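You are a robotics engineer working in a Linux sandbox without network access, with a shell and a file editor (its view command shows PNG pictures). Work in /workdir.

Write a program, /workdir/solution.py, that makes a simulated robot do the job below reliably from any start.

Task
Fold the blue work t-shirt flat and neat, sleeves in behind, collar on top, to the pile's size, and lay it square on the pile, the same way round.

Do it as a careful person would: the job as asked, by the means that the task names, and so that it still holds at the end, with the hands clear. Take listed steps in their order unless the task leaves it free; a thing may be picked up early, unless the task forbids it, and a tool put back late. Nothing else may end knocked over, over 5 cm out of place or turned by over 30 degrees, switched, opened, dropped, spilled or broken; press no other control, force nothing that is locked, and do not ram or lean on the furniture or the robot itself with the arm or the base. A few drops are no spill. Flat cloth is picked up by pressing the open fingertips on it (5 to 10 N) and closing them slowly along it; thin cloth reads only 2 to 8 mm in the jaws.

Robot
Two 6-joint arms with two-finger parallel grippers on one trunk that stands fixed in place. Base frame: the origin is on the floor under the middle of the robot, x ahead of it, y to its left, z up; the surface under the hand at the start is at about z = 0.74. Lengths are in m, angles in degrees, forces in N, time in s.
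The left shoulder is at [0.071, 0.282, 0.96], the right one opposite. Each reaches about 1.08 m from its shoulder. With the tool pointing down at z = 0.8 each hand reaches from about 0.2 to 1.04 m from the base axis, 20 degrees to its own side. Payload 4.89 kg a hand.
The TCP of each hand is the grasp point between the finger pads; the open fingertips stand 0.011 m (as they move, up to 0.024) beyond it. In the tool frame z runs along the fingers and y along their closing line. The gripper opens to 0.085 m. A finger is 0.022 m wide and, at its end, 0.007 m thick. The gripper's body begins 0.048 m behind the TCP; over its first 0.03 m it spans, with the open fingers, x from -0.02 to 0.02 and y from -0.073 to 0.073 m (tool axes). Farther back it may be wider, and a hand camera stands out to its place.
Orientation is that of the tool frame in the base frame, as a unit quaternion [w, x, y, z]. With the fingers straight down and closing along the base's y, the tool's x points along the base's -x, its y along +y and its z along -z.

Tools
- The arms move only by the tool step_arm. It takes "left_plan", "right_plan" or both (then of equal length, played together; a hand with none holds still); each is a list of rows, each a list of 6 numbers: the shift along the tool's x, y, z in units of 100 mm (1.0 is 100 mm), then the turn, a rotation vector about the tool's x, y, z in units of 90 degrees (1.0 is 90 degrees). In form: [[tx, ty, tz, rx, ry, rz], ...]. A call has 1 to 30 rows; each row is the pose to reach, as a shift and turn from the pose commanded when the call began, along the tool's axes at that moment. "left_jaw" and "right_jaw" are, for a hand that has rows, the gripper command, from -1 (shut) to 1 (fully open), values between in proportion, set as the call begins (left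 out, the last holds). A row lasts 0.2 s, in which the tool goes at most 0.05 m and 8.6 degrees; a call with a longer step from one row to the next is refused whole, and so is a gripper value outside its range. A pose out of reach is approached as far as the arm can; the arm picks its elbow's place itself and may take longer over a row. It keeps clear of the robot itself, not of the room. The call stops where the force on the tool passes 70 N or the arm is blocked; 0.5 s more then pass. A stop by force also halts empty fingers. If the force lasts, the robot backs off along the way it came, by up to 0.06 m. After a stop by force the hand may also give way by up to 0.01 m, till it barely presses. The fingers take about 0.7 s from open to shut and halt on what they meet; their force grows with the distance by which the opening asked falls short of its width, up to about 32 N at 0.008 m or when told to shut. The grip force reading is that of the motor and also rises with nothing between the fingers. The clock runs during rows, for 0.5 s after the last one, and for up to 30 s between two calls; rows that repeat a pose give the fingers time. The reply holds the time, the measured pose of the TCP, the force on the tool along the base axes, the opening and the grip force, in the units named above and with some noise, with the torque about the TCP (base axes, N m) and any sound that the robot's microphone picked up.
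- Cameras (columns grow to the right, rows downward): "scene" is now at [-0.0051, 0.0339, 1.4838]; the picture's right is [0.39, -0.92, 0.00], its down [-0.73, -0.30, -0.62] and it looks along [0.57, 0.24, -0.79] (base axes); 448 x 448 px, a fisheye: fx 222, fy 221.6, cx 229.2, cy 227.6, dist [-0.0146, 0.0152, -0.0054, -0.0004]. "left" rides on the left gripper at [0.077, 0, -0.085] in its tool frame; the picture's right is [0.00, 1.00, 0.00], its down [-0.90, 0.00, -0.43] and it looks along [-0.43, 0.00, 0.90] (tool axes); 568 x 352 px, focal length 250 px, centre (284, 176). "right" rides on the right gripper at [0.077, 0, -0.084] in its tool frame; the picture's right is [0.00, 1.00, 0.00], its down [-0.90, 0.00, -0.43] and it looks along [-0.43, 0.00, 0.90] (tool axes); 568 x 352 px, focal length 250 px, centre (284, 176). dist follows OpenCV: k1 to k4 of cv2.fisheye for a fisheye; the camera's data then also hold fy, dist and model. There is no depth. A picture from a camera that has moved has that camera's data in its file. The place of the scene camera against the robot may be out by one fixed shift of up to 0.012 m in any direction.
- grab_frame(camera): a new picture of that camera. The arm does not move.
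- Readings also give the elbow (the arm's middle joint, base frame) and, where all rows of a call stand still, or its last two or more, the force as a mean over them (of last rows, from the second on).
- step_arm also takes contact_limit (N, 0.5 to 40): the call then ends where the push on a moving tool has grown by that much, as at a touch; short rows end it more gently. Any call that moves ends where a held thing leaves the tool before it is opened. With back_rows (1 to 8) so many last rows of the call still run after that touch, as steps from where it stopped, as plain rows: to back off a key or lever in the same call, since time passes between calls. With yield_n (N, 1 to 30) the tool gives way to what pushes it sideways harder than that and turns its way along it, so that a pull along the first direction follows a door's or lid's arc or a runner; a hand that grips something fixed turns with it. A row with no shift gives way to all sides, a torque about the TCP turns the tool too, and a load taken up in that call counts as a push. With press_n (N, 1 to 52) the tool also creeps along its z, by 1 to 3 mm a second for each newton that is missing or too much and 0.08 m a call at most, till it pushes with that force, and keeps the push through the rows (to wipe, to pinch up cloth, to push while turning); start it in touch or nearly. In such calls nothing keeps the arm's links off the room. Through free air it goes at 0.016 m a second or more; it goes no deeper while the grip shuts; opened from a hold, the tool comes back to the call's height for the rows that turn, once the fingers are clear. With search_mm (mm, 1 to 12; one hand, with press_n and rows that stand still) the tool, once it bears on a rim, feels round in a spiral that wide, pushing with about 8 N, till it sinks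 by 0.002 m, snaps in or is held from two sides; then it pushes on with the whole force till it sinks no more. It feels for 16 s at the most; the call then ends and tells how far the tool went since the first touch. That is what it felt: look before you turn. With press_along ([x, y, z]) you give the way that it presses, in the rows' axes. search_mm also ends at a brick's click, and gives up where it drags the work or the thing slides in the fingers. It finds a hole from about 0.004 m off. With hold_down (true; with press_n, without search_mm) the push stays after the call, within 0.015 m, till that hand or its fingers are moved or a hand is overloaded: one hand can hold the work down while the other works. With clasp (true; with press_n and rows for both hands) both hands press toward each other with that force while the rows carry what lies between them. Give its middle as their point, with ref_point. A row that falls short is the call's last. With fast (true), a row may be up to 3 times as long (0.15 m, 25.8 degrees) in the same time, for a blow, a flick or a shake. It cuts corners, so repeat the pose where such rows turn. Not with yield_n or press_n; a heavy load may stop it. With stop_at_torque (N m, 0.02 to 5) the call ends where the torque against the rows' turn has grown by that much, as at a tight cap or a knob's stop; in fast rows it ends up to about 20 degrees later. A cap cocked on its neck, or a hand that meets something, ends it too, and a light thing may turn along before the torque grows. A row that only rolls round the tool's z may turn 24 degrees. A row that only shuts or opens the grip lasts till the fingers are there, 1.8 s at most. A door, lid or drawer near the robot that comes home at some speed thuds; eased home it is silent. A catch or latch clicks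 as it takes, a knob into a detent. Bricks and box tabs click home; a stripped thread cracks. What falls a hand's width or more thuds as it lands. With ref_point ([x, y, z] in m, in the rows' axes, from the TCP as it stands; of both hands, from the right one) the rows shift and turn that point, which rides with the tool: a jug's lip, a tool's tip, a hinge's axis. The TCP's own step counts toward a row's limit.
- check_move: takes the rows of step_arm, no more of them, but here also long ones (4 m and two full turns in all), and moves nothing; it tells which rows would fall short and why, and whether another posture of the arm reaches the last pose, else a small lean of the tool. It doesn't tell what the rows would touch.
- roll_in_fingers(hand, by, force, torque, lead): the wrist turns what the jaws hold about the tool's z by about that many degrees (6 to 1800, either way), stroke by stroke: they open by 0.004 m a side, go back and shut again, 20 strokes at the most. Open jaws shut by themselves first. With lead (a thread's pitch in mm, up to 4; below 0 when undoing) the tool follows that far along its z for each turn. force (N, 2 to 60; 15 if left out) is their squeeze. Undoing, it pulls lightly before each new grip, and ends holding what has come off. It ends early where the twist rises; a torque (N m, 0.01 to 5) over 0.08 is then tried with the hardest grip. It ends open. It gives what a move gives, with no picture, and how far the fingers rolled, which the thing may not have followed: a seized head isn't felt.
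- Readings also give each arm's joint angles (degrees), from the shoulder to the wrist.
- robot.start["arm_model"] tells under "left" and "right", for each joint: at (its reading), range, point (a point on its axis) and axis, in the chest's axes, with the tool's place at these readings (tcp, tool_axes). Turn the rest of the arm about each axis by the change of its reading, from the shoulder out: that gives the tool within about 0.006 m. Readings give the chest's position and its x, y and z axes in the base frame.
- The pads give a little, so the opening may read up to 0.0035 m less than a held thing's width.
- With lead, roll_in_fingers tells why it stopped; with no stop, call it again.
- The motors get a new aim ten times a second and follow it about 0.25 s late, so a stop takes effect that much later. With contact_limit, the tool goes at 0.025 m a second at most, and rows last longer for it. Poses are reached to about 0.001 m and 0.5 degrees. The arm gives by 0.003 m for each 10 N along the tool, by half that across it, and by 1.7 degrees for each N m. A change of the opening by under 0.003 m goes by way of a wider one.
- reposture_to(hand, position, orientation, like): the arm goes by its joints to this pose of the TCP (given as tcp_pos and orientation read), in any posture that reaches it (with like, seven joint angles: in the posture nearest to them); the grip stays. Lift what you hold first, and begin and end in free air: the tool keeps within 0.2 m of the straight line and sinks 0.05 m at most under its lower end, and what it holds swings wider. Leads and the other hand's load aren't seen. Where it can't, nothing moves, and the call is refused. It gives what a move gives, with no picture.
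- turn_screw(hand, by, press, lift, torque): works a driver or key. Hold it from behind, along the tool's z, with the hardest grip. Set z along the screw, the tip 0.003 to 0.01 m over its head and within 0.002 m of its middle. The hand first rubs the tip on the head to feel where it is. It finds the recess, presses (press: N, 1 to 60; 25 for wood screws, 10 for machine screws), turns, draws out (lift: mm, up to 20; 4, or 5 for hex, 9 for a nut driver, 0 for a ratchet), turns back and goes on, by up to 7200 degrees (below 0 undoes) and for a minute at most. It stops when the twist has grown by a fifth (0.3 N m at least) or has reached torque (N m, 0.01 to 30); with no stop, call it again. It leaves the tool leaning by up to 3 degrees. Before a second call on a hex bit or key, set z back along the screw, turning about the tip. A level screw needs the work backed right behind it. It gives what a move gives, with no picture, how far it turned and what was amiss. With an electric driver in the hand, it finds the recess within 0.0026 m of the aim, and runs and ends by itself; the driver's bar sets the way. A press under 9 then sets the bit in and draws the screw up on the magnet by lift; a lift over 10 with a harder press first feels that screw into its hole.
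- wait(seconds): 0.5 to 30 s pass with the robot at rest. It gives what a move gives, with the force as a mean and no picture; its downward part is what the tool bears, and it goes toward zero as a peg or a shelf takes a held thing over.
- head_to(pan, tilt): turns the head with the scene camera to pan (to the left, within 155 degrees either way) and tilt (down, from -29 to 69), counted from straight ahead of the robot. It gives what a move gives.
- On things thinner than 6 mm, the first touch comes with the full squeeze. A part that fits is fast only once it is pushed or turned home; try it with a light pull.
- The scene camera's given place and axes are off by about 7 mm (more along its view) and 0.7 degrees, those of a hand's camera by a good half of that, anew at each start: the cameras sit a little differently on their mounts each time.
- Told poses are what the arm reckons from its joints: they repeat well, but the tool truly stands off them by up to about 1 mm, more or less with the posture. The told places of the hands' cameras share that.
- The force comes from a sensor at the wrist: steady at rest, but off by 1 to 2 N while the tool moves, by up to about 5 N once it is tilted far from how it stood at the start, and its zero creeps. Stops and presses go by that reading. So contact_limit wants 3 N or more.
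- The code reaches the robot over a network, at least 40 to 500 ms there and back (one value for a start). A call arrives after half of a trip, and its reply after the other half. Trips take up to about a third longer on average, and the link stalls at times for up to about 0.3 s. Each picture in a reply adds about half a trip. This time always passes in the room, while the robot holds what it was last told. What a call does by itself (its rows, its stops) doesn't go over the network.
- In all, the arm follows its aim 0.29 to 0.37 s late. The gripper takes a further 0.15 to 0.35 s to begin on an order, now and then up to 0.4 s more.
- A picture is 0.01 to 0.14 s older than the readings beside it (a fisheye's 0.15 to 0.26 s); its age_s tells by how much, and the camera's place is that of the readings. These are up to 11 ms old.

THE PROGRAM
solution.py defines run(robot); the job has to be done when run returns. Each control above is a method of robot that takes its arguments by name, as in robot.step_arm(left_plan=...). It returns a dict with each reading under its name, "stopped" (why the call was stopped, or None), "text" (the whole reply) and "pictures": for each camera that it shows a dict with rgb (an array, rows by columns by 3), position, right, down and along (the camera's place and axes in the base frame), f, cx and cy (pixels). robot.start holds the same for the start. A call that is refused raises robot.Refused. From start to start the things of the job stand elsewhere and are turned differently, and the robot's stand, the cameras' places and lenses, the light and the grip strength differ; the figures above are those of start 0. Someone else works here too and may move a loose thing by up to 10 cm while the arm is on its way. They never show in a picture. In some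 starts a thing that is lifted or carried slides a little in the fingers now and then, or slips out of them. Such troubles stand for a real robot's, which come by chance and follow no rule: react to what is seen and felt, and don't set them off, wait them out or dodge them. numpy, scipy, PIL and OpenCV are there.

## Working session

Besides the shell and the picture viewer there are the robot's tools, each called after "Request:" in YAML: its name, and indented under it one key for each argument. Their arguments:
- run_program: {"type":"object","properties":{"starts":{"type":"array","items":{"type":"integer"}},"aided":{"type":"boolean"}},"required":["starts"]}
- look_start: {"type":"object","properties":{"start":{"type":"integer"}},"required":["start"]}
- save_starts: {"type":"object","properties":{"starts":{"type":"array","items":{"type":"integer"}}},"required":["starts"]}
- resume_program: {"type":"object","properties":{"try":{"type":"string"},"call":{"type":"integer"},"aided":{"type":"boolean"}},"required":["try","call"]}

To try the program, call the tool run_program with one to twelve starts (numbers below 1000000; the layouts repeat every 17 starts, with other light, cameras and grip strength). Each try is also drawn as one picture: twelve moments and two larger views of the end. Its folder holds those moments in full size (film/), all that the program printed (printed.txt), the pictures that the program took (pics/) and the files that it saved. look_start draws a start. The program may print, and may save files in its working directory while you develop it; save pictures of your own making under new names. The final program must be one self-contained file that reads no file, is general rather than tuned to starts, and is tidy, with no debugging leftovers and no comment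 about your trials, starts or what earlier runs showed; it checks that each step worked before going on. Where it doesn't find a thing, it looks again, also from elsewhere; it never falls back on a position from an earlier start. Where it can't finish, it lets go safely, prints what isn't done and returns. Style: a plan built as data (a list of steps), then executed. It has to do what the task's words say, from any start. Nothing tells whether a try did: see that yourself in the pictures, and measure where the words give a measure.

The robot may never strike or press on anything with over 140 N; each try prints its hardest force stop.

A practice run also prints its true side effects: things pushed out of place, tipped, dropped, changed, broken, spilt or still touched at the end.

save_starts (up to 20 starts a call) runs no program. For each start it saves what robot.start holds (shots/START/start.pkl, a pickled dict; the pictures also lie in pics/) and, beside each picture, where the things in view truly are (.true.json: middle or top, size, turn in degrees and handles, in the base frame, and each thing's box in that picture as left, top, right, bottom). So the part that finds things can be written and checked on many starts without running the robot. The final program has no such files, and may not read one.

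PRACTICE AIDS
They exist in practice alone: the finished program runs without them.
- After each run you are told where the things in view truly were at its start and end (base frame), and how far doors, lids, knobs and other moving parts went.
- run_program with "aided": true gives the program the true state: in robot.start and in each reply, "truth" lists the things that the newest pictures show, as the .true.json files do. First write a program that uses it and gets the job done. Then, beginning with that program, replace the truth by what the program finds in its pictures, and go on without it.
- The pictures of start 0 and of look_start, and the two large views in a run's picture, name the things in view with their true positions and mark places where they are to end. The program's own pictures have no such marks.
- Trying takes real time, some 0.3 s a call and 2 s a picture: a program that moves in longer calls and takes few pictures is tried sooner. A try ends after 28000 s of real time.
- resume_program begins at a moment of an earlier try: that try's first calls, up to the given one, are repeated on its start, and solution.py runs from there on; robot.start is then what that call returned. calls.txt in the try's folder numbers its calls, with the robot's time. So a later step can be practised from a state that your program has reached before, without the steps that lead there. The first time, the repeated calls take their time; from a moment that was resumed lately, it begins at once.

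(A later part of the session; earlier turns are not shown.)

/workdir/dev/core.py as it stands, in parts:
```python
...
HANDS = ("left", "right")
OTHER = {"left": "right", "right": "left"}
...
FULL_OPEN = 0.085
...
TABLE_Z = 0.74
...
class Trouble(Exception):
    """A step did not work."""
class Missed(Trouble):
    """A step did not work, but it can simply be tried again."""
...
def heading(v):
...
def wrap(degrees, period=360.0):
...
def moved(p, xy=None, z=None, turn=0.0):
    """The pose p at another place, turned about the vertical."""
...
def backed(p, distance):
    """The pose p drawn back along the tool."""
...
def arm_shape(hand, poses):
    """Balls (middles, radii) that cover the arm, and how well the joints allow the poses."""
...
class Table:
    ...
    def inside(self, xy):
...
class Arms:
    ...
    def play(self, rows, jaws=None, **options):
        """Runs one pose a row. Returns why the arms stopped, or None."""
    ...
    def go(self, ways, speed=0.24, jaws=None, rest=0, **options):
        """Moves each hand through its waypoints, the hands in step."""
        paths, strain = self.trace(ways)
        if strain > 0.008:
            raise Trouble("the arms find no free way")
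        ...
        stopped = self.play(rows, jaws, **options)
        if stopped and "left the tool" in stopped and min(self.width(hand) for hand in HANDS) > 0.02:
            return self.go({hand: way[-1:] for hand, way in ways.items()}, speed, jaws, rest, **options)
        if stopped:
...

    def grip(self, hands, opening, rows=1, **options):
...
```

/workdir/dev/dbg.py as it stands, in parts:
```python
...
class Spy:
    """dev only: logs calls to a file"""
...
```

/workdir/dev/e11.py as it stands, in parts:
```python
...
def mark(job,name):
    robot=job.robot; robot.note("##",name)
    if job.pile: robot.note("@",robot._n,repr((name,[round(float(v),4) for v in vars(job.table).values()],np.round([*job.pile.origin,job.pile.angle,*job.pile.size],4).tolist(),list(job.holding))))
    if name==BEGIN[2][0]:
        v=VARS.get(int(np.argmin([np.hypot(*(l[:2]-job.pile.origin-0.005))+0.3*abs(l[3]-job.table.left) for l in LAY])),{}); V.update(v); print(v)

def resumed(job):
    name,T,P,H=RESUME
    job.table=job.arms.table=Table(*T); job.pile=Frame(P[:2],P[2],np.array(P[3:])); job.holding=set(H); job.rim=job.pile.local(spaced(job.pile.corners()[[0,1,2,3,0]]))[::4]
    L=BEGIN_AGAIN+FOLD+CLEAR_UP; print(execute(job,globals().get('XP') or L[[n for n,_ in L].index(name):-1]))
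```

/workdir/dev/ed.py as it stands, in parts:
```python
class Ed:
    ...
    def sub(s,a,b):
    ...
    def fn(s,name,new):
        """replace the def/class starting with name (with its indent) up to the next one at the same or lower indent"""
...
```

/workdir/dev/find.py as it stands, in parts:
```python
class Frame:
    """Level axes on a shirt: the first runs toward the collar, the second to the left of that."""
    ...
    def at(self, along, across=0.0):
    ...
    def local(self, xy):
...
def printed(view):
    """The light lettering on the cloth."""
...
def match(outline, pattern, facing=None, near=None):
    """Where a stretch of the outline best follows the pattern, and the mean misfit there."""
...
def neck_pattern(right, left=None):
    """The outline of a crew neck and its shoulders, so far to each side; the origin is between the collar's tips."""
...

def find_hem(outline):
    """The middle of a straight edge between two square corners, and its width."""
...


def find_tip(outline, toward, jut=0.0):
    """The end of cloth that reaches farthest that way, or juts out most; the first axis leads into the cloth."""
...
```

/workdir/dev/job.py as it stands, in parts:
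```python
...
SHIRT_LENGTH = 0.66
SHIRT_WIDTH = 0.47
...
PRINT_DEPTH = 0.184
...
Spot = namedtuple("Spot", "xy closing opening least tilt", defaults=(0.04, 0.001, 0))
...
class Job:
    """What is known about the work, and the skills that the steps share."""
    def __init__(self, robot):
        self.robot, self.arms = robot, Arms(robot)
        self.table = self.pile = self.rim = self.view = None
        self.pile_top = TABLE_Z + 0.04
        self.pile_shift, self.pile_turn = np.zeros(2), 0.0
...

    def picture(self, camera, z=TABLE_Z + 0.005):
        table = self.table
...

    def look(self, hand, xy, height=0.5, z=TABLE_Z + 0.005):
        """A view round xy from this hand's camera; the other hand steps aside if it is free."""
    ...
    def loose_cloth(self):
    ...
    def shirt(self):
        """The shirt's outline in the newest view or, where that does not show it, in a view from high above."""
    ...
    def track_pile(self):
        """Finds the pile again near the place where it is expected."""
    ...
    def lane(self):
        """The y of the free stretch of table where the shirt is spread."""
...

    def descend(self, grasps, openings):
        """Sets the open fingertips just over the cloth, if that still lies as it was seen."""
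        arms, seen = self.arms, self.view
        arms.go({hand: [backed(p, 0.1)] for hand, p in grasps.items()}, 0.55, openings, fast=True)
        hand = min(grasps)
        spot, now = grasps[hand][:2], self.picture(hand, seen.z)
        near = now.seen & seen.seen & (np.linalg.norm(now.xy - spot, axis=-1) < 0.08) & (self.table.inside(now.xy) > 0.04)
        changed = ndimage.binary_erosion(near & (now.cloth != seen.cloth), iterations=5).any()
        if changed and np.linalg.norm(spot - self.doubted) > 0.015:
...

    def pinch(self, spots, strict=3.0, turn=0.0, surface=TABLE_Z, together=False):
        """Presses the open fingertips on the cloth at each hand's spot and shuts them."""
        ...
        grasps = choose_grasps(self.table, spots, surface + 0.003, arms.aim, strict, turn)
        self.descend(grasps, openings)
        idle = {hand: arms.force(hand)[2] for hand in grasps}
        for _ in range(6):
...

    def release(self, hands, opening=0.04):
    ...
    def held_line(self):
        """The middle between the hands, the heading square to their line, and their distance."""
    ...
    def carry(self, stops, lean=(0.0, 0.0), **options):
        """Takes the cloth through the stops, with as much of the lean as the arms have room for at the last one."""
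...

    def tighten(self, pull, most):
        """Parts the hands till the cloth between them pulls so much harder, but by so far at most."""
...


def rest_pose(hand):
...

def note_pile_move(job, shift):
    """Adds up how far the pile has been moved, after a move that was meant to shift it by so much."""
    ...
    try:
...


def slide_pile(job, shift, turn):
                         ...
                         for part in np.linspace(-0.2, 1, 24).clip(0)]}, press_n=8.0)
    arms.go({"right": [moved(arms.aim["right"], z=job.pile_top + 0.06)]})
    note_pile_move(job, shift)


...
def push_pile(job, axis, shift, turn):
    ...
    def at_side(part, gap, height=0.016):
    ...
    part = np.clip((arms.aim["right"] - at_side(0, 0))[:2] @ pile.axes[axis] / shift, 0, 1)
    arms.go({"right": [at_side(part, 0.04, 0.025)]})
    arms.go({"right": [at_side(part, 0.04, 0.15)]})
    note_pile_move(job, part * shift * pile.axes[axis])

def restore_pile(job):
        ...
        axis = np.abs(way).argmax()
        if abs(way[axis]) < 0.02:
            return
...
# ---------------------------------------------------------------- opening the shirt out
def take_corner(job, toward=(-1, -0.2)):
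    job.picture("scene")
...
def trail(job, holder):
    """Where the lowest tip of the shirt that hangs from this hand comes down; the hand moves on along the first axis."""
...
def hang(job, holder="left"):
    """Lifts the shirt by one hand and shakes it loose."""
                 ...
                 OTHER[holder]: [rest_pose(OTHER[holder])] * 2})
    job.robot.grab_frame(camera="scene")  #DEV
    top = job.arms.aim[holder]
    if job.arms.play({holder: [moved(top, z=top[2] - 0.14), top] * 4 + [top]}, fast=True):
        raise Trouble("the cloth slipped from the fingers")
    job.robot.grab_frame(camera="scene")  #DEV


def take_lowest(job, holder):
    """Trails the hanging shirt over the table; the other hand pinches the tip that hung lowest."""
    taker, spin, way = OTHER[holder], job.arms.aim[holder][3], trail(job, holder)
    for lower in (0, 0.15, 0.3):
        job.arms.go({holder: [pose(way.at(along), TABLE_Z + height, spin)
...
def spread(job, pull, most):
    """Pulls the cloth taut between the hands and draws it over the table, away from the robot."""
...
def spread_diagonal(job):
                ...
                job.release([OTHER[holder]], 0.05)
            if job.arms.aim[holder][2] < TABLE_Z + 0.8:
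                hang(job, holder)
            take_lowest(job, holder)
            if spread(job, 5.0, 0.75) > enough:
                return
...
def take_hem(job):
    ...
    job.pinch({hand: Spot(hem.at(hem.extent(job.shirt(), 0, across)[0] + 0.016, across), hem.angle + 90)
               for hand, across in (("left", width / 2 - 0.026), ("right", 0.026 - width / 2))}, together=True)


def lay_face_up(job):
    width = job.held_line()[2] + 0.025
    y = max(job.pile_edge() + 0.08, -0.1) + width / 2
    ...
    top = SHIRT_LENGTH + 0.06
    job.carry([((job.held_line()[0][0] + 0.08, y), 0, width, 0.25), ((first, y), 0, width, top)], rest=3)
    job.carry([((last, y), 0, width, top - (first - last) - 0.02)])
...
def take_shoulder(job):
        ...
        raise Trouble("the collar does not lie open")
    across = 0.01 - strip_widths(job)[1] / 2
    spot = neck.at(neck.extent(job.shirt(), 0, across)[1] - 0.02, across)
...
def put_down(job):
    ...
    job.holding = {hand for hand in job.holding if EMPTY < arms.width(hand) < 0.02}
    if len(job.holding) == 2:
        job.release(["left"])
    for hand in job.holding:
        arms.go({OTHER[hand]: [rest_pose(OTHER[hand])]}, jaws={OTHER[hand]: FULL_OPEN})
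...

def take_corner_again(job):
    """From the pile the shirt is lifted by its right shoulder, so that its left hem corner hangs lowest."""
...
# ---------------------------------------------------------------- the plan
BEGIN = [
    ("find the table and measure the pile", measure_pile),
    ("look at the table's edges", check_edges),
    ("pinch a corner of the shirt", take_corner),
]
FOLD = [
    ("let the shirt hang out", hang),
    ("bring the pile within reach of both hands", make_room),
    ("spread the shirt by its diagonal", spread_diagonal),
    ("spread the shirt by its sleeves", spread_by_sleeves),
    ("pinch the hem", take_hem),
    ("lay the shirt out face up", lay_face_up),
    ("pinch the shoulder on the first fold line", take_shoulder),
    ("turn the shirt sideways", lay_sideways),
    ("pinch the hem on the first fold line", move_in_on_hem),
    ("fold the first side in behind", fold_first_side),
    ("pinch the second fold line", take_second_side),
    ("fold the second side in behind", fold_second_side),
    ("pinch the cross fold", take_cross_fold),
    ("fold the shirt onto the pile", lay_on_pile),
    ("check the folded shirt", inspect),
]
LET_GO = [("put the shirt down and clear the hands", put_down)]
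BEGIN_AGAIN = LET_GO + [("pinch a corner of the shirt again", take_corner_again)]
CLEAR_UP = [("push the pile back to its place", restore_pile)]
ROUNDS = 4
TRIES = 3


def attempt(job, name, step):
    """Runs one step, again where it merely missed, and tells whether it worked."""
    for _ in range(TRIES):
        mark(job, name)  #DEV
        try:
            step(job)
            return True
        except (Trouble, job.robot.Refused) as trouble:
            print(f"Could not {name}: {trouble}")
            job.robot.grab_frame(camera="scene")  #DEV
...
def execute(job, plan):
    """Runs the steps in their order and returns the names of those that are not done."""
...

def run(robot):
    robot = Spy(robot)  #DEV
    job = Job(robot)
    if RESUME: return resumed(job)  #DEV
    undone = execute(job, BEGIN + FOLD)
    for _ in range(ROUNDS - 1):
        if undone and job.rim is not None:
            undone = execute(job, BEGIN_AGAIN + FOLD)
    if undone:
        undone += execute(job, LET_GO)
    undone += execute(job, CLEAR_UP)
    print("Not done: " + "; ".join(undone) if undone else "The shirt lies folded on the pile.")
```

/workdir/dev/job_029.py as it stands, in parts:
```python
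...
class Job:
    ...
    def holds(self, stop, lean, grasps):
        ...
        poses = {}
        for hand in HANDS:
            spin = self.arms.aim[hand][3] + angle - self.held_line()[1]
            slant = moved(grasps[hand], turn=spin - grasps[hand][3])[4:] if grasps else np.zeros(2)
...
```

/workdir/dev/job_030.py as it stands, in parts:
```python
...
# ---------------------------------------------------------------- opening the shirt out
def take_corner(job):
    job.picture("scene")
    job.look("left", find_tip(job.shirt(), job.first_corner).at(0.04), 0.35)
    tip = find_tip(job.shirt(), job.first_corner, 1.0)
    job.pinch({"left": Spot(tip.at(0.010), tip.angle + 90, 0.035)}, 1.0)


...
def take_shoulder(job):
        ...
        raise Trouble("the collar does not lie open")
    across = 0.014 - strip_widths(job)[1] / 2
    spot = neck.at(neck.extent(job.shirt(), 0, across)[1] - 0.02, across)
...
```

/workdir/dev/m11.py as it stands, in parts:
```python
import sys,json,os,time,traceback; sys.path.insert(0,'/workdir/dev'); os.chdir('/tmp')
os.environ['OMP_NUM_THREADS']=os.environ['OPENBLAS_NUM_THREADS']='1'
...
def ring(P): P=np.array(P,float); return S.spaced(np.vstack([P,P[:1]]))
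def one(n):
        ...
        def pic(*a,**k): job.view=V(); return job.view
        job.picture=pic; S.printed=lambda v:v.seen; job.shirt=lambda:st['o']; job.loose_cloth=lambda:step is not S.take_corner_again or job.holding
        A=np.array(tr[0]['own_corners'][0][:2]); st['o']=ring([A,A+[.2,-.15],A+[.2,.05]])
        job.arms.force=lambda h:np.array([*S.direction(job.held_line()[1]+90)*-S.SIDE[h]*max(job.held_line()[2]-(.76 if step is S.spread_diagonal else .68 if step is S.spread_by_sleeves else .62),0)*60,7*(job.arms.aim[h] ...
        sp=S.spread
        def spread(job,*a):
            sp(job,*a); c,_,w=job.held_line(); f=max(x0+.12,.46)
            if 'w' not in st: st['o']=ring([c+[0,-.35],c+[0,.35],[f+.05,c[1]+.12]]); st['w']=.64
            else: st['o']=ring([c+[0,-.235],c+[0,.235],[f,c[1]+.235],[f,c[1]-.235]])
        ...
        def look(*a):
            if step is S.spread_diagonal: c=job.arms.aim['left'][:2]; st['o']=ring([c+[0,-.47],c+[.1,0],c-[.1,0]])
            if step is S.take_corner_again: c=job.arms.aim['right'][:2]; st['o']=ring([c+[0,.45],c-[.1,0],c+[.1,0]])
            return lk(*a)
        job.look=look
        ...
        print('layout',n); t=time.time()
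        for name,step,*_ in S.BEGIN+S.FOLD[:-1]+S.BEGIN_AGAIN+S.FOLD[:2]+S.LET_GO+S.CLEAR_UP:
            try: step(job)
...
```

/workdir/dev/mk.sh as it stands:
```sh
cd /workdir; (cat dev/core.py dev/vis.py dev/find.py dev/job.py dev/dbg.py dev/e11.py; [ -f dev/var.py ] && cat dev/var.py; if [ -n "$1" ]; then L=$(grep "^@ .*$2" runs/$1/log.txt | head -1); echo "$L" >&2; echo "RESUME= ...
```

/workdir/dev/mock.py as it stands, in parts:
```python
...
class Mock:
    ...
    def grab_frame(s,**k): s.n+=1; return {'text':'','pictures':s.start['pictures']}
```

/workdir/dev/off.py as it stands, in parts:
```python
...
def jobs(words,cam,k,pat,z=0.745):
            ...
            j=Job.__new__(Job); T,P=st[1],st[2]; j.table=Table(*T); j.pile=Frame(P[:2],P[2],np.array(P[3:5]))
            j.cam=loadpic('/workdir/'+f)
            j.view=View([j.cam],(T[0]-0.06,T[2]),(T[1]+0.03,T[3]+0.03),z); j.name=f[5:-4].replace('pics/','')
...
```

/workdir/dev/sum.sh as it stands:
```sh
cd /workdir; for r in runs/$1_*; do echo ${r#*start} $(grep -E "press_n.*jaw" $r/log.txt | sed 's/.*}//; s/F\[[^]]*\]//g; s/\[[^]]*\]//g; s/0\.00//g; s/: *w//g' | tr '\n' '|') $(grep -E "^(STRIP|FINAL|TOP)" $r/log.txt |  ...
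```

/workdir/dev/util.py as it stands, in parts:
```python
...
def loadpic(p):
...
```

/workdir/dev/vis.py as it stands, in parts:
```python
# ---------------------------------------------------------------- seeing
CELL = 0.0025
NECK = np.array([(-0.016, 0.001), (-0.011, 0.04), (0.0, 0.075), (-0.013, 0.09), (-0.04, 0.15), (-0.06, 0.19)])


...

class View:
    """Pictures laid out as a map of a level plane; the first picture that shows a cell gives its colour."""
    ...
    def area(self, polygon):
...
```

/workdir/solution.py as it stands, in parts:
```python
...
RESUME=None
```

```bash
cd /workdir/dev; cp core.py core_031.py; cp find.py find_031.py; cat > /tmp/e.py <<'E'
import sys; sys.path.insert(0,'/workdir/dev')
from ed import Ed
with Ed('core.py') as e:
    e.sub('min(self.width(hand) for hand in HANDS) > 0.02','min(self.width(hand) for hand in ways) > 0.02')
with Ed('vis.py') as e:
    e.sub('CELL = 0.0025\n','CELL = 0.0025\nFINGERTIP = np.array([0.0425, 0.0211, 0.1175])  # inner corner of an open fingertip, in its camera\'s axes\n')
    e.sub('class View:','''def mount_error(camera):
    """How far a hand's camera stands off its told place, along its own axes, if the open fingertips show clearly."""
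    middle, rays = np.array([camera["cx"], camera["cy"]]), []
    for side in (-1, 1):
        u, v = np.round(middle + camera["f"] * FINGERTIP[:2] * [side, 1] / FINGERTIP[2]).astype(int) - 35
        corner = np.pad(np.zeros((10, 10), np.uint8), (10, 0), constant_values=255)[:, ::side]
        window = camera["rgb"][v:v + 70, u:u + 70, 2].astype(np.uint8)
        _, score, _, place = cv2.minMaxLoc(cv2.matchTemplate(window, corner, cv2.TM_CCOEFF_NORMED))
        if score < 0.92:
            return None
        rays.append([*(np.add(place, (u + 10, v + 10)) - middle) / camera["f"], 1])
    return FINGERTIP * [0, 1, 1] - np.sum(rays, axis=0) * FINGERTIP[0] / (rays[1][0] - rays[0][0])


class View:''')
with Ed('find.py') as e:
    e.sub('def find_hem(','''def find_collar(view, outline):
    """The neck of a shirt that lies face up, known by the lettering below it."""
    lettering = view.xy[printed(view) & view.area(outline)]
    neck, misfit = match(outline, neck_pattern(0.11))
    if len(lettering) >= 40 and misfit < 0.012 and np.linalg.norm(neck.at(-PRINT_DEPTH) - lettering.mean(0)) < 0.05:
        return neck
    return None


def find_hem(''')
with Ed('job.py') as e:
    e.sub('''        self.table = self.pile = self.rim = self.view = None
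''','''        self.table = self.pile = self.rim = self.view = self.collar = None
        self.mount_errors = {"scene": [], "left": [], "right": []}
        for hand in HANDS:
            self.corrected(hand, robot.start["pictures"][hand])
        self.free_end = (-1, -0.2)
''')
    e.fn('    def picture(','''    def corrected(self, name, camera):
        """The camera's data, with its place set right by all that the fingertips have told of it so far."""
        errors = self.mount_errors[name]
        error = mount_error(camera) if name in HANDS and self.arms.width(name) > FULL_OPEN - 0.001 else None
        if error is not None:
            errors.append(error)
        axes = np.array([camera["right"], camera["down"], camera["along"]])
        return {**camera, "position": camera["position"] + np.median(errors or [np.zeros(3)], axis=0) @ axes}

    def picture(self, camera, z=TABLE_Z + 0.005):
        table = self.table
        balls = [ball for hand in HANDS if hand != camera for ball in zip(*arm_shape(hand, self.arms.aim[hand])[:2])]
        self.view = View([self.corrected(camera, self.robot.grab_frame(camera=camera)["pictures"][camera])],
                         (table.near - 0.1, table.right - 0.1), (table.far + 0.06, table.left + 0.06), z, balls)
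        return self.view
''')
    e.fn('    def descend(','''    def check_unmoved(self, hand, spot):
        """Looks from close by whether the loose shirt still lies at the spot as it was seen."""
        seen, now = self.view, self.picture(hand, self.view.z)
        near = (np.linalg.norm(now.xy - spot, axis=-1) < 0.08) & (self.table.inside(now.xy) > 0.04)
        changed = ndimage.binary_erosion(near & now.seen & seen.seen & (now.cloth != seen.cloth), iterations=5).any()
        if changed and np.linalg.norm(spot - self.doubted) > 0.015:
            self.doubted = spot
            raise Missed("the shirt has moved")
''')
    e.sub('''        self.descend(grasps, openings)
''','''        arms.go({hand: [backed(p, 0.1)] for hand, p in grasps.items()}, 0.55, openings, fast=True)
        if not self.holding:
            self.check_unmoved(min(spots), spots[min(spots)].xy)
        arms.go({hand: [moved(p, z=p[2] + 0.015)] for hand, p in grasps.items()}, rest=2)
''')
    e.sub('''    def tighten(''','''    def shake(self):
        tops = {hand: self.arms.aim[hand] for hand in self.holding}
        if self.arms.play({hand: [moved(p, z=p[2] - 0.14), p] * 4 + [p] for hand, p in tops.items()}, fast=True):
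            raise Trouble("the cloth slipped from the fingers")

    def tighten(''')
    e.sub('''    arms.go({"right": [moved(arms.aim["right"], z=job.pile_top + 0.06)]})
    note_pile_move(job, shift)''','''    note_pile_move(job, shift, [moved(arms.aim["right"], z=job.pile_top + 0.06)])''')
    e.sub('''    arms.go({"right": [at_side(part, 0.04, 0.025)]})
    arms.go({"right": [at_side(part, 0.04, 0.15)]})
    note_pile_move(job, part * shift * pile.axes[axis])''','''    note_pile_move(job, part * shift * pile.axes[axis], [at_side(part, 0.04, 0.025), at_side(part, 0.04, 0.15)])''')
    e.fn('def note_pile_move(','''def note_pile_move(job, shift, way_off):
    """Takes the hand off the pile, which it was meant to shift by so much, and adds up how far that has gone."""
    before, job.pile = job.pile, Frame(job.pile.origin + shift, job.pile.angle, job.pile.size)
    try:
        for p in way_off:
            job.arms.go({"right": [p]})
        job.track_pile()
    finally:
        job.pile_shift += job.pile.origin - before.origin
        job.pile_turn += job.pile.angle - before.angle
''')
    e.sub('if abs(way[axis]) < 0.02:','if abs(way[axis]) < 0.016:')
    e.fn('def take_corner(','''def take_corner(job):
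    job.picture("scene")
    job.look("left", find_tip(job.shirt(), job.free_end).at(0.04), 0.35)
    tip = find_tip(job.shirt(), job.free_end, 1.0)
    job.pinch({"left": Spot(tip.at(0.010), tip.angle + 90, 0.035)}, 1.0)
''')
    e.sub('''    job.robot.grab_frame(camera="scene")  #DEV
    top = job.arms.aim[holder]
    if job.arms.play({holder: [moved(top, z=top[2] - 0.14), top] * 4 + [top]}, fast=True):
        raise Trouble("the cloth slipped from the fingers")
''','''    job.shake()
''')
    e.sub('''0.026 - width / 2))}, together=True)
''','''0.026 - width / 2))}, together=True)
    middle, _, width = job.held_line()
    job.carry([(middle + [0.08, 0], 0, width + 0.025, 0.25)])
''')
    e.sub('width = job.held_line()[2] + 0.025','width = job.held_line()[2]')
    e.sub('job.carry([((job.held_line()[0][0] + 0.08, y), 0, width, 0.25), ((first, y), 0, width, top)], rest=3)','job.carry([((first, y), 0, width, top)], rest=3)')
    e.sub('across = 0.01 - strip_widths','across = 0.014 - strip_widths')
    e.sub('''    if len(job.holding) == 2:
        job.release(["left"])
''','''    job.free_end = (-1, -1) if job.holding else (-1, 0.5)
    if len(job.holding) == 2:
        job.release(["left"])
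''')
    e.fn('def take_corner_again(','''def look_for_collar(job):
    job.collar = None
    view = job.look("left", (job.table.near + 0.35, job.lane()), 0.55)
    if job.loose_cloth():
        job.collar = find_collar(view, job.shirt())
    else:
        job.track_pile()
        job.collar = Frame(job.pile.at(job.pile.size[0] / 2), job.pile.angle)
    job.arms.go({hand: [rest_pose(hand)] for hand in HANDS}, 0.6, fast=True)


def take_collar(job):
    """The shirt is lifted by its left shoulder, so that its right hem corner hangs lowest."""
    spot = job.collar.at(-0.05, 0.085)
    on_pile = np.all(np.abs(job.pile.local(spot)) < job.pile.size / 2)
    job.pinch({"left": Spot(spot, job.collar.angle + 90, 0.035)}, 0.3, surface=job.pile_top if on_pile else TABLE_Z)


def spread_from_collar(job):
    take_lowest(job, "left")
    if spread(job, 3.0, 0.74) < 0.62:
        raise Trouble("the hands do not hold a shoulder and the opposite hem corner")


def take_free_hem_corner(job):
    toward = (-1, -0.45)
    job.picture("scene")
    job.release(["left"], 0.05)
    job.look("left", find_tip(job.shirt(), toward).at(0.04), 0.33)
    tip = find_tip(job.shirt(), toward)
    hem = heading(tip.origin - job.arms.aim["right"][:2])
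    job.pinch({"left": Spot(tip.at(0.026), hem)}, 1.0, turn=wrap(90 - hem))


def shake_out_by_hem(job):
    middle = (max(job.table.near + 0.04, 0.5), job.lane() - 0.1)
    job.carry([(*job.held_line()[:2], 0.38, 0.3), (middle, 0, 0.38, SHIRT_LENGTH + 0.2)], rest=2)
    job.robot.grab_frame(camera="scene")  #DEV
    job.shake()
    if abs(job.tighten(2.0, SHIRT_WIDTH + 0.03) - (SHIRT_WIDTH - 0.03)) > 0.04:
        raise Trouble("the hands do not hold the two hem corners")
    job.shake()
    job.robot.grab_frame(camera="scene")  #DEV
''')
    e.sub('''    taker, spin, way = OTHER[holder], job.arms.aim[holder][3], trail(job, holder)
''','''    if job.arms.aim[holder][2] < TABLE_Z + 0.8:
        hang(job, holder)
    taker, spin, way = OTHER[holder], job.arms.aim[holder][3], trail(job, holder)
''')
    e.sub('''            if job.arms.aim[holder][2] < TABLE_Z + 0.8:
                hang(job, holder)
            take_lowest''','''            take_lowest''')
    i=e.s.index('BEGIN = ['); k=e.s.index('ROUNDS = 4')
    e.s=e.s[:i]+'''BEGIN = [
    ("find the table and measure the pile", measure_pile),
    ("look at the table's edges", check_edges),
]
LIFT = [
    ("let the shirt hang out", hang),
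    ("bring the pile within reach of both hands", make_room),
]
OPEN_HEAP = [
    ("pinch a corner of the shirt", take_corner),
    *LIFT,
    ("spread the shirt by its diagonal", spread_diagonal),
    ("spread the shirt by its sleeves", spread_by_sleeves),
    ("pinch the hem", take_hem),
]
OPEN_FOLDS = [
    ("pinch the shoulder by the collar", take_collar),
    *LIFT,
    ("spread the shirt from its collar", spread_from_collar),
    ("pinch the free hem corner", take_free_hem_corner),
    ("shake the shirt out by its hem", shake_out_by_hem),
]
FOLD = [
    ("lay the shirt out face up", lay_face_up),
    ("pinch the shoulder on the first fold line", take_shoulder),
    ("turn the shirt sideways", lay_sideways),
    ("pinch the hem on the first fold line", move_in_on_hem),
    ("fold the first side in behind", fold_first_side),
    ("pinch the second fold line", take_second_side),
    ("fold the second side in behind", fold_second_side),
    ("pinch the cross fold", take_cross_fold),
    ("fold the shirt onto the pile", lay_on_pile),
    ("check the folded shirt", inspect),
]
LET_GO = [("let go and clear the hands", put_down)]
TAKE_STOCK = [*LET_GO, ("see how the shirt lies", look_for_collar)]
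CLEAR_UP = [("push the pile back to its place", restore_pile)]
'''+e.s[k:]
    e.fn('def run(','''def run(robot):
    robot = Spy(robot)  #DEV
    job = Job(robot)
    if RESUME: return resumed(job)  #DEV
    undone = execute(job, BEGIN + OPEN_HEAP + FOLD)
    for _ in range(ROUNDS - 1):
        if undone and job.rim is not None and not execute(job, TAKE_STOCK):
            undone = execute(job, (OPEN_FOLDS if job.collar else OPEN_HEAP) + FOLD)
    for plan in (LET_GO, CLEAR_UP, LET_GO):
        undone += execute(job, plan)
    print("Not done: " + "; ".join(undone) if undone else "The shirt lies folded on the pile.")
''')
with Ed('e11.py') as e:
    e.sub("if name==BEGIN[2][0]:","""f=V.get('force')
    if f and f[0] in name:
        V['force']=None
        if f[1]=='tol': job.tolerance=-1
        if f[1]=='raise': raise Trouble('forced')
        if f[1] in HANDS: job.arms.go({h:[moved(p,z=1.0)] for h,p in job.arms.aim.items()}); job.arms.grip([f[1]],.04,4); job.arms.grip([f[1]],0); raise Trouble('forced slip')
    elif job.tolerance<0: job.tolerance=1.0
    if name==BEGIN[1][0]: V['new']=1
    if name==OPEN_HEAP[0][0] and V.pop('new',0):""")
    e.sub("list(job.holding))))","list(job.holding),{h:np.round(np.median(job.mount_errors[h] or [[0,0,0]],0),4).tolist() for h in HANDS})))")
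    e.sub("name,T,P,H=RESUME","name,T,P,H,M=RESUME; job.mount_errors.update({h:[M[h]] for h in M})")
    e.sub("L=BEGIN_AGAIN+FOLD","L=OPEN_FOLDS+FOLD")
with Ed('job.py') as e:
    e.sub('''        mark(job, name)  #DEV
        try:
''','''        try:
            mark(job, name)  #DEV
''')
    e.sub('''        for hand in HANDS:
            self.corrected(hand, robot.start["pictures"][hand])''','''        for name, camera in robot.start["pictures"].items():
            self.corrected(name, camera)''')
with Ed('m11.py') as e:
    e.sub("job.loose_cloth=lambda:step is not S.take_corner_again or job.holding","job.loose_cloth=lambda:step is not S.look_for_collar")
    e.sub("(.76 if step is S.spread_diagonal else .68 if step is S.spread_by_sleeves else .62)","(.76 if step is S.spread_diagonal else .66 if step in(S.spread_by_sleeves,S.spread_from_collar) else .41 if step is S.shake_out_by_hem else .62)")
    e.sub("step is S.take_corner_again and h=='right'","step is S.take_collar")
    e.sub("            if 'w' not in st:","            if step is S.spread_from_collar: st['o']=ring([c+[0,-.34],c+[0,.34],[c[0]-.39,c[1]-.12]])\n            elif 'w' not in st:")
    e.sub("if step is S.spread_diagonal: c=","if step in (S.spread_diagonal,S.spread_from_collar): c=")
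    e.sub("            if step is S.take_corner_again: c=job.arms.aim['right'][:2]; st['o']=ring([c+[0,.45],c-[.1,0],c+[.1,0]])\n","")
    e.sub("S.BEGIN+S.FOLD[:-1]+S.BEGIN_AGAIN+S.FOLD[:2]+S.LET_GO+S.CLEAR_UP","S.BEGIN+S.OPEN_HEAP+S.FOLD[:-1]+S.TAKE_STOCK+S.OPEN_FOLDS+S.FOLD[:4]+S.LET_GO+S.CLEAR_UP+S.LET_GO")
with Ed('off.py') as e:
    e.sub("j.cam=loadpic('/workdir/'+f)","j.cam=c=loadpic('/workdir/'+f)\n            if len(st)>4 and cam!='s': c['position']=c['position']+st[4]['left' if cam=='l' else 'right']@np.array([c['right'],c['down'],c['along']])")
E
python3 /tmp/e.py; cat > var.py <<'E'
V=dict(pull=1.5,il=0.063,ir=0.07,add=0.005,end=0.038,taper=[.005,-.011],lean1=30,off=.5,far=.04,over=.225,mid=(.17,.12),roll=(-11,-7))
VARS={k:dict(force=('check the folded','tol')) for k in (14,1,3,7,9,10)}
VARS.update({5:dict(force=('pinch the cross','raise')),16:dict(force=('pinch the cross','raise')),13:dict(force=('fold the first side','left')),15:dict(force=('onto the pile','right'))})
ROUNDS=3
E
cd ..; sh dev/mk.sh; python3 dev/m11.py | grep -v -E "lean1|calls|push|TILT|dev" | tr '\n' ' ' | sed 's/layout/\nL/g; s/  */ /g'; cat dev/fin.py dev/strip.py
```

```text
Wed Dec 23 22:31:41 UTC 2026

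L 0 slide [-0.14 0.05] 0 
L 1 slide [-0.15 0.11] 0 
L 2 slide [0.07 0.1 ] 0 
L 3 slide [-0.14 0.05] 0 
L 4 slide [-0.15 -0.04] 0 
L 5 
L 6 slide [0.04 0.01] 0 
L 7 slide [-0.16 0.1 ] 0 
L 8 slide [-0.15 -0.27] 10 
L 9 slide [-0.09 -0.01] 0 
L 10 slide [ 0.05 -0. ] 0 
L 11 
L 12 slide [-0.07 0.02] 0 
L 13 slide [-0.04 0.05] 0 
L 14 slide [0.05 0.15] 5 
L 15 slide [0.04 0.01] 0 
L 16 slide [-0.12 -0.13] 0 import sys,json,re,os; sys.path.insert(0,'/workdir/dev')
from util import *
# fin.py cols res files : ortho round the pile (from the run's log) with the pile's rectangle
cols=int(sys.argv[1]); res=float(sys.argv[2]); ims=[]; Z=float(os.environ.get('Z',0.785)); R=0.25
for f in sys.argv[3:]:
    L=[l for l in open(os.path.dirname(f)+'/../log.txt') if l.startswith('@') and 'onto the pile' in l][-1]
    P=eval(L.split(' ',2)[2])[2]
    x1,y1=P[0]+R,P[1]+R
    o=ortho(loadpic(f),Z,x1-2*R,x1,y1-2*R,y1,res)[:int((2*R-.004)/res),:int((2*R-.004)/res)].copy()
    a=np.radians(P[2]); A=np.array([[np.cos(a),np.sin(a)],[-np.sin(a),np.cos(a)]])
    for m,c in ((0,(255,0,0)),(0.025,(255,200,0))):
        q=P[:2]+np.array([(1,1),(-1,1),(-1,-1),(1,-1)])*(np.array(P[3:5])/2+m)@A
        cv2.polylines(o,[np.int32(np.c_[y1-q[:,1],x1-q[:,0]]/res)],True,c,1)
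    cv2.putText(o,f.replace('runs/','').replace('pics/','')[:-4],(5,10),0,0.38,(255,0,0))
    ims.append(o)
while len(ims)%cols: ims.append(0*ims[0])
Image.fromarray(np.vstack([np.hstack(ims[k:k+cols]) for k in range(0,len(ims),cols)])).save('/tmp/a.png')
import sys,json,re,os; sys.path.insert(0,'/workdir/dev')
from util import *
# strip.py cols res files : ortho views round the strip
cols=int(sys.argv[1]); res=float(sys.argv[2]); ims=[]
for f in sys.argv[3:]:
    L=[l for l in open(os.path.dirname(f)+'/../log.txt') if l.startswith('@') and 'second fold line' in l][-1]
    _,T,P,_=eval(L.split(' ',2)[2]); x1=max(T[0]+.285,.74)+.06
    a=np.radians(P[2]); y0=max(P[1]+abs(np.sin(a))*P[3]/2+np.cos(a)*P[4]/2+.05,-.25)-.05
    o=ortho(loadpic(f),0.748,x1-.48,x1,y0,y0+.78,res)[:int(.475/res),:int(.775/res)].copy()
    for x in np.arange(0.06,.5,0.1):
        for y in np.arange(0,.8,0.1): cv2.circle(o,(int(y/res),int(x/res)),1,(255,0,0),-1)
    cv2.putText(o,f.replace('runs/','').replace('pics/','')[:-4],(5,10),0,0.38,(255,0,0)); ims.append(o)
while len(ims)%cols: ims.append(0*ims[0])
Image.fromarray(np.vstack([np.hstack(ims[k:k+cols]) for k in range(0,len(ims),cols)])).save('/tmp/a.png')
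```

```bash
cd /workdir; cat > /tmp/c.py <<'E'
import sys; sys.path.insert(0,'/workdir/dev')
from off import *
for w in ("pinch the cross","pinch the second","pinch a corner"):
  for j in jobs(w,"l",0,"030_* 031_*"):
    j.holding=set(HANDS); o=j.shirt(); v=j.view
    L=v.xy[printed(v)&v.area(o)]; n,m=match(o,neck_pattern(.11))
    print(j.name[9:12],bool(find_collar(v,o)),len(L),round(m*1000),round(n.angle),(n.local(L.mean(0))*1000).round() if len(L) else '',end=' | ')
  print()
E
python3 /tmp/c.py
```

```text
201 True 219 3 90 [-181.    3.] | 204 True 198 2 87 [-172.  -16.] | 206 True 207 3 89 [-175.  -17.] | 208 True 183 3 91 [-172.   -2.] | 210 True 244 3 89 [-178.   -1.] | 212 True 152 3 90 [-175.    8.] | 216 True 187 3 89 [-172.   -5.] | 221 True 190 4 89 [-172.  -13.] | 223 True 165 1 91 [-181.    1.] | 225 True 167 3 86 [-168.  -21.] | 227 True 186 3 91 [-179.    3.] | 229 True 149 3 90 [-177.    3.] | 232 True 239 3 90 [-175.  -10.] | 233 True 184 2 90 [-170.   -4.] | 
201 True 198 2 84 [-173.  -27.] | 204 True 201 4 87 [-173.  -18.] | 206 True 195 2 88 [-177.   -9.] | 208 True 213 2 91 [-172.   -1.] | 210 True 228 3 87 [-174.   -5.] | 212 True 157 2 84 [-163.  -13.] | 216 True 209 1 84 [-161.  -10.] | 221 True 225 3 86 [-170.  -10.] | 223 True 169 1 86 [-175.  -13.] | 225 True 166 3 85 [-162.  -16.] | 227 True 194 3 88 [-174.    1.] | 229 True 167 2 86 [-172.  -14.] | 232 True 225 4 85 [-164.   -5.] | 233 True 171 3 88 [-169.  -23.] | 
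201 False 0 9 -53  | 204 False 0 9 -62  | 206 False 51 9 -68 [-97. -49.] | 208 False 9 7 68 [-155.  -33.] | 210 False 0 8 78  | 212 False 0 8 71  | 215 False 0 9 -64  | 216 False 0 5 -86  | 218 False 44 9 -52 [-136.  -55.] | 221 False 0 9 71  | 223 False 0 7 -62  | 225 False 4 10 64 [-152.  -20.] | 227 False 0 8 -63  | 229 False 0 8 -70  | 232 False 5 6 72 [-116.   56.] | 233 False 0 5 -86  | 
```

```bash
cd /workdir; sed -i 's/len(lettering) >= 40 and misfit < 0.012/len(lettering) >= 80 and misfit < 0.007/' dev/find.py; sed -i 's/_,T,P,_=eval/_,T,P,*_=eval/' dev/strip.py; sh dev/mk.sh; cp dev/job.py dev/job_032.py
```

```text
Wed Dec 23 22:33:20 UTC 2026
```

Request:
run_program:
  starts: [99,86,88,92,94,95,90,101,98,100]
  aided: true

```text
start 99: the program ran to its end; ended at 555 s after 327 calls; force stops 0; side effects: none; picture: runs/032_start99/film.png
truly, at the start (base frame, m): blue work t-shirt middle [0.373, -0.162, 0.781], its own corners (two of the hem, then the upper outer ends) [[0.235, -0.125, 0.742], [0.372, -0.144, 0.741], [0.29, -0.242, 0.743], [0.3, -0.087, 0.741]], the middle of its top edge [0.513, -0.164, 0.749], 13% lying open; folded work t-shirt middle [0.502, -0.54, 0.769], turned -106.0 degrees; folded work t-shirt middle [0.502, -0.542, 0.749], turned -108.0 degrees
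truly, at the end (base frame, m): blue work t-shirt middle [0.478, -0.527, 0.795], its own corners (two of the hem, then the upper outer ends) [[0.63, -0.461, 0.802], [0.603, -0.638, 0.785], [0.547, -0.56, 0.785], [0.563, -0.553, 0.796]], the middle of its top edge [0.651, -0.57, 0.781], 28% lying open; folded work t-shirt middle [0.492, -0.531, 0.769], turned -106.0 degrees; folded work t-shirt middle [0.499, -0.531, 0.749], turned -107.0 degrees
{'force': ('check the folded', 'tol')}
Could not check the folded shirt: it overhangs
The shirt lies folded on the pile.

start 86: the program ran to its end; ended at 471 s after 261 calls; force stops 0; side effects: tee pile was pushed out of place; picture: runs/032_start86/film.png
truly, at the start (base frame, m): blue work t-shirt middle [0.686, -0.116, 0.781], its own corners (two of the hem, then the upper outer ends) [[0.576, -0.026, 0.742], [0.693, -0.099, 0.741], [0.578, -0.156, 0.743], [0.651, -0.017, 0.741]], the middle of its top edge [0.813, -0.176, 0.749], 13% lying open; folded work t-shirt middle [0.765, -0.476, 0.769], turned -91.0 degrees; folded work t-shirt middle [0.771, -0.486, 0.749], turned -94.0 degrees
truly, at the end (base frame, m): blue work t-shirt middle [0.557, 0.134, 0.77], its own corners (two of the hem, then the upper outer ends) [[0.453, 0.053, 0.742], [0.473, 0.18, 0.768], [0.575, -0.107, 0.747], [0.501, 0.23, 0.741]], the middle of its top edge [0.638, 0.187, 0.742], 21% lying open; folded work t-shirt middle [0.584, -0.403, 0.769], turned -91.0 degrees; folded work t-shirt middle [0.59, -0.413, 0.749], turned -94.0 degrees
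{'force': ('check the folded', 'tol')}
Could not check the folded shirt: it overhangs
Could not spread the shirt from its collar: the hands do not hold a shoulder and the opposite hem corner
Could not spread the shirt by its diagonal: stopped in row 2 (right hand): the held thing left the tool; the commanded pose is now the measured one
Could not push the pile back to its place: the pile's side is out of reach
Not done: spread the shirt by its diagonal; spread the shirt by its sleeves; pinch the hem; lay the shirt out face up; pinch the shoulder on the first fold line; turn the shirt sideways; pinch the hem on the first fold line; fold the first side in behind; pinch the second fold line; fold the second side in behind; pinch the cross fold; fold the shirt onto the pile; check the folded shirt; push the pile back to its place

start 88: the program ran to its end; ended at 491 s after 288 calls; force stops 0; side effects: none; picture: runs/032_start88/film.png
truly, at the start (base frame, m): blue work t-shirt middle [0.706, -0.01, 0.781], its own corners (two of the hem, then the upper outer ends) [[0.566, 0.014, 0.742], [0.704, 0.008, 0.741], [0.632, -0.098, 0.743], [0.627, 0.059, 0.741]], the middle of its top edge [0.846, 0.001, 0.749], 13% lying open; folded work t-shirt middle [0.745, -0.392, 0.769], turned -100.0 degrees; folded work t-shirt middle [0.748, -0.4, 0.749], turned -103.0 degrees
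truly, at the end (base frame, m): blue work t-shirt middle [0.525, 0.052, 0.757], its own corners (two of the hem, then the upper outer ends) [[0.549, 0.296, 0.742], [0.577, -0.076, 0.759], [0.632, 0.103, 0.747], [0.499, -0.061, 0.741]], the middle of its top edge [0.562, -0.146, 0.741], 26% lying open
{'force': ('check the folded', 'tol')}
Could not check the folded shirt: it is creased
Could not shake the shirt out by its hem: the hands do not hold the two hem corners
Could not pinch a corner of the shirt: the shirt has moved
Could not pinch a corner of the shirt: the fingers hold too little cloth
Could not pinch a corner of the shirt: the fingers hold too little cloth
Not done: pinch a corner of the shirt; let the shirt hang out; bring the pile within reach of both hands; spread the shirt by its diagonal; spread the shirt by its sleeves; pinch the hem; lay the shirt out face up; pinch the shoulder on the first fold line; turn the shirt sideways; pinch the hem on the first fold line; fold the first side in behind; pinch the second fold line; fold the second side in behind; pinch the cross fold; fold the shirt onto the pile; check the folded shirt

start 92: the program ran to its end; ended at 616 s after 322 calls; force stops 0; side effects: none; picture: runs/032_start92/film.png
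truly, at the start (base frame, m): blue work t-shirt middle [0.741, 0.06, 0.781], its own corners (two of the hem, then the upper outer ends) [[0.608, 0.11, 0.742], [0.742, 0.078, 0.741], [0.652, -0.013, 0.743], [0.676, 0.142, 0.741]], the middle of its top edge [0.881, 0.046, 0.749], 13% lying open
truly, at the end (base frame, m): blue work t-shirt middle [0.862, -0.412, 0.794], its own corners (two of the hem, then the upper outer ends) [[0.971, -0.313, 0.785], [1.02, -0.453, 0.789], [0.944, -0.41, 0.785], [0.937, -0.39, 0.793]], the middle of its top edge [1.038, -0.372, 0.781], 29% lying open
{'force': ('check the folded', 'tol')}
Could not check the folded shirt: it is too large
The shirt lies folded on the pile.

start 94: the program ran to its end; ended at 700 s after 322 calls; force stops 0; side effects: none; picture: runs/032_start94/film.png
truly, at the start (base frame, m): blue work t-shirt middle [0.748, 0.112, 0.781], its own corners (two of the hem, then the upper outer ends) [[0.624, 0.183, 0.742], [0.752, 0.13, 0.741], [0.648, 0.055, 0.743], [0.696, 0.204, 0.741]], the middle of its top edge [0.883, 0.075, 0.749], 13% lying open; folded work t-shirt middle [0.836, -0.277, 0.769], turned -74.0 degrees; folded work t-shirt middle [0.84, -0.282, 0.749], turned -77.0 degrees
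truly, at the end (base frame, m): blue work t-shirt middle [0.621, 0.203, 0.774], its own corners (two of the hem, then the upper outer ends) [[0.706, 0.203, 0.741], [0.645, 0.213, 0.757], [0.61, 0.092, 0.758], [0.554, 0.146, 0.741]], the middle of its top edge [0.577, 0.323, 0.751], 16% lying open
{'force': ('check the folded', 'tol')}
Could not check the folded shirt: it overhangs
Could not spread the shirt from its collar: the hands do not hold a shoulder and the opposite hem corner
Could not spread the shirt by its sleeves: the cloth lies out of reach
Not done: spread the shirt by its sleeves; pinch the hem; lay the shirt out face up; pinch the shoulder on the first fold line; turn the shirt sideways; pinch the hem on the first fold line; fold the first side in behind; pinch the second fold line; fold the second side in behind; pinch the cross fold; fold the shirt onto the pile; check the folded shirt

start 95: the program ran to its end; ended at 519 s after 312 calls; force stops 0; side effects: none; picture: runs/032_start95/film.png
truly, at the start (base frame, m): blue work t-shirt middle [0.501, 0.043, 0.781], its own corners (two of the hem, then the upper outer ends) [[0.368, 0.093, 0.742], [0.503, 0.061, 0.741], [0.412, -0.029, 0.743], [0.436, 0.125, 0.741]], the middle of its top edge [0.64, 0.028, 0.749], 13% lying open; folded work t-shirt middle [0.491, -0.289, 0.769], turned -92.0 degrees; folded work t-shirt middle [0.496, -0.3, 0.749], turned -95.0 degrees
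truly, at the end (base frame, m): blue work t-shirt middle [0.467, -0.283, 0.793], its own corners (two of the hem, then the upper outer ends) [[0.608, -0.17, 0.783], [0.628, -0.381, 0.781], [0.527, -0.31, 0.789], [0.54, -0.281, 0.791]], the middle of its top edge [0.651, -0.293, 0.781], 29% lying open; folded work t-shirt middle [0.483, -0.287, 0.769], turned -92.0 degrees; folded work t-shirt middle [0.492, -0.299, 0.749], turned -95.0 degrees
{'force': ('check the folded', 'tol')}
Could not check the folded shirt: it overhangs
The shirt lies folded on the pile.

start 90: the program ran to its end; ended at 750 s after 447 calls; force stops 0; side effects: none; picture: runs/032_start90/film.png
truly, at the start (base frame, m): blue work t-shirt middle [0.415, -0.04, 0.781], its own corners (two of the hem, then the upper outer ends) [[0.275, -0.014, 0.742], [0.413, -0.022, 0.741], [0.34, -0.127, 0.743], [0.336, 0.029, 0.741]], the middle of its top edge [0.555, -0.03, 0.749], 13% lying open; folded work t-shirt middle [0.527, -0.293, 0.769], turned -77.0 degrees; folded work t-shirt middle [0.531, -0.294, 0.749], turned -80.0 degrees
truly, at the end (base frame, m): blue work t-shirt middle [0.518, -0.297, 0.795], its own corners (two of the hem, then the upper outer ends) [[0.615, -0.211, 0.787], [0.687, -0.3, 0.784], [0.564, -0.286, 0.79], [0.613, -0.245, 0.795]], the middle of its top edge [0.686, -0.263, 0.781], 26% lying open; folded work t-shirt middle [0.541, -0.291, 0.769], turned -77.0 degrees; folded work t-shirt middle [0.544, -0.293, 0.749], turned -80.0 degrees
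{'force': ('pinch the cross', 'raise')}
Could not pinch the second fold line: the fingers hold too little cloth
Could not pinch the second fold line: the fingers hold too little cloth
Could not pinch the cross fold: forced
Could not check the folded shirt: it overhangs
Could not check the folded shirt: it is creased
Not done: check the folded shirt

start 101: the program ran to its end; ended at 562 s after 292 calls; force stops 0; side effects: none; picture: runs/032_start101/film.png
truly, at the start (base frame, m): blue work t-shirt middle [0.668, 0.182, 0.781], its own corners (two of the hem, then the upper outer ends) [[0.527, 0.197, 0.742], [0.665, 0.2, 0.741], [0.6, 0.09, 0.743], [0.585, 0.245, 0.741]], the middle of its top edge [0.807, 0.202, 0.749], 13% lying open
truly, at the end (base frame, m): blue work t-shirt middle [0.645, 0.21, 0.767], its own corners (two of the hem, then the upper outer ends) [[0.567, 0.06, 0.75], [0.581, 0.22, 0.75], [0.704, 0.042, 0.741], [0.695, 0.303, 0.741]], the middle of its top edge [0.722, 0.178, 0.745], 20% lying open
{'force': ('pinch the cross', 'raise')}
Could not pinch the cross fold: forced
Could not shake the shirt out by its hem: the hands do not hold the two hem corners
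Could not spread the shirt by its sleeves: the hem does not come to lie open
Not done: spread the shirt by its sleeves; pinch the hem; lay the shirt out face up; pinch the shoulder on the first fold line; turn the shirt sideways; pinch the hem on the first fold line; fold the first side in behind; pinch the second fold line; fold the second side in behind; pinch the cross fold; fold the shirt onto the pile; check the folded shirt

start 98: the program ran to its end; ended at 596 s after 301 calls; force stops 0; side effects: none; picture: runs/032_start98/film.png
truly, at the start (base frame, m): blue work t-shirt middle [0.714, -0.026, 0.781], its own corners (two of the hem, then the upper outer ends) [[0.571, -0.016, 0.742], [0.709, -0.008, 0.741], [0.648, -0.121, 0.743], [0.627, 0.034, 0.741]], the middle of its top edge [0.851, -0.001, 0.749], 13% lying open
truly, at the end (base frame, m): blue work t-shirt middle [0.771, -0.332, 0.794], its own corners (two of the hem, then the upper outer ends) [[0.869, -0.2, 0.788], [0.909, -0.34, 0.781], [0.848, -0.315, 0.785], [0.852, -0.283, 0.795]], the middle of its top edge [0.96, -0.295, 0.781], 30% lying open
{'force': ('fold the first side', 'left')}
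Could not fold the first side in behind: forced slip
The shirt lies folded on the pile.

start 100: the program ran to its end; ended at 924 s after 519 calls; force stops 0; side effects: none; picture: runs/032_start100/film.png
truly, at the start (base frame, m): blue work t-shirt middle [0.478, -0.057, 0.781], its own corners (two of the hem, then the upper outer ends) [[0.338, -0.034, 0.742], [0.476, -0.039, 0.741], [0.405, -0.145, 0.743], [0.398, 0.011, 0.741]], the middle of its top edge [0.617, -0.044, 0.749], 13% lying open; folded work t-shirt middle [0.512, -0.346, 0.769], turned -70.0 degrees; folded work t-shirt middle [0.516, -0.355, 0.749], turned -73.0 degrees
truly, at the end (base frame, m): blue work t-shirt middle [0.482, -0.354, 0.793], its own corners (two of the hem, then the upper outer ends) [[0.582, -0.238, 0.791], [0.645, -0.34, 0.781], [0.548, -0.346, 0.784], [0.568, -0.349, 0.807]], the middle of its top edge [0.65, -0.288, 0.782], 28% lying open; folded work t-shirt middle [0.505, -0.352, 0.769], turned -70.0 degrees; folded work t-shirt middle [0.512, -0.361, 0.749], turned -72.0 degrees
{'force': ('onto the pile', 'right')}
Could not fold the shirt onto the pile: forced slip
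Could not pinch a corner of the shirt: the shirt has moved
Could not check the folded shirt: it is creased
The shirt lies folded on the pile.
```

```bash
cd /workdir; rm -f /tmp/a.png; pk(){ python3 dev/pk.py "$@"; }; sh dev/sum.sh 032; Z=0.795 python3 dev/fin.py 5 0.00125 $(pk "check the folded:r:*" "032_*")
```

```text
100 l38 | r38 | l29 | l48 r29 | l45 | r45 | l38 | r38 | l51 r7 | l32 | r29 | r32 | l64 | r45 | l38 r51 | l38 | r45 | l45 | r38 | l77 r7 | l29 | r29 | l35 | l51 | r32 | l32 | r35 | l8 r7 | TOP .780 STRIP .250 .277 STRIP .259 .289 FINAL 0.55 0.59 0.27 1.2 STRIP .257 .282 FINAL 0.35 0.51 0.18 0.62
101 l56 | r36 | l36 | l48 r4 | l36 | r36 | l36 | r44 | l36 | r68 | l48 | l32 | r48 | r4 | r36 | TOP .780
86 l47 | r47 | l44 | l36 r51 | l61 | r4 | l44 | r36 | l8 r68 | l68 | r51 | l47 | r44 | TOP .779 STRIP .257 .280 FINAL 0.78 1.06 0.77 0.1
88 l48 | r31 | l48 | l41 r41 | l37 | r41 | l37 | r41 | l75 r65 | l31 | r27 | l44 | l07 | l0.0 | TOP .779 STRIP .262 .289 FINAL 0.44 0.5 0.39 1.67
90 l48 | r32 | l4 | l32 r36 | l52 | r36 | l4 | r24 | l36 | r36 | l44 | r32 | l52 | r4 | l36 | l48 | r44 | l4 | r32 | l56 r76 | l24 | r24 | l4 | l44 | r36 | l44 | r4 | l8 r84 | TOP .780 STRIP .260 .288 FINAL 1.84 2.06 1.34 0.22 STRIP .256 .279 FINAL 0.12 0.08 0.64 1.47
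92 l36 | r36 | l29 | l4 r43 | l43 | r36 | l4 | r32 | l65 r67 | l36 | r32 | l43 | l24 | r36 | l43 | r36 | l6 r67 | TOP .780 STRIP .265 .280 FINAL 0.78 0.62 0.58 0.01 STRIP .257 .281 FINAL 0.62 0.62 0.65 0.01
94 l68 | r4 | l36 | l4 r4 | l36 | r32 | l44 | r4 | l68 r72 | l44 | r75 | l44 | r36 | r36 | r36 | TOP .780 STRIP .258 .282 FINAL 0.58 0.69 0.27 0.0
95 l44 | r4 | l32 | l4 r4 | l24 | r36 | l32 | r44 | l84 r8 | l4 | r24 | l44 | l36 | r36 | l4 | r4 | l8 r72 | TOP .780 STRIP .260 .282 FINAL 0.79 0.94 0.78 0.17 STRIP .255 .285 FINAL 0.76 0.85 0.35 0.0
98 l4 | r32 | l4 | l4 r45 | l35 | r45 | l45 | r45 | r4 | l51 r4 | l4 | r32 | l45 | r45 | l72 r72 | TOP .780 STRIP .263 .286 FINAL 0.79 0.74 0.64 0.13
99 l4 | r36 | l49 | l4 r43 | l43 | r4 | l36 | r36 | l72 r76 | l4 | r43 | l49 | l23 | r43 | l36 | r43 | l85 r68 | TOP .780 STRIP .260 .290 FINAL 1.07 1.15 0.5 0.61 STRIP .265 .285 FINAL 0.7 0.89 0.4 0.36
```

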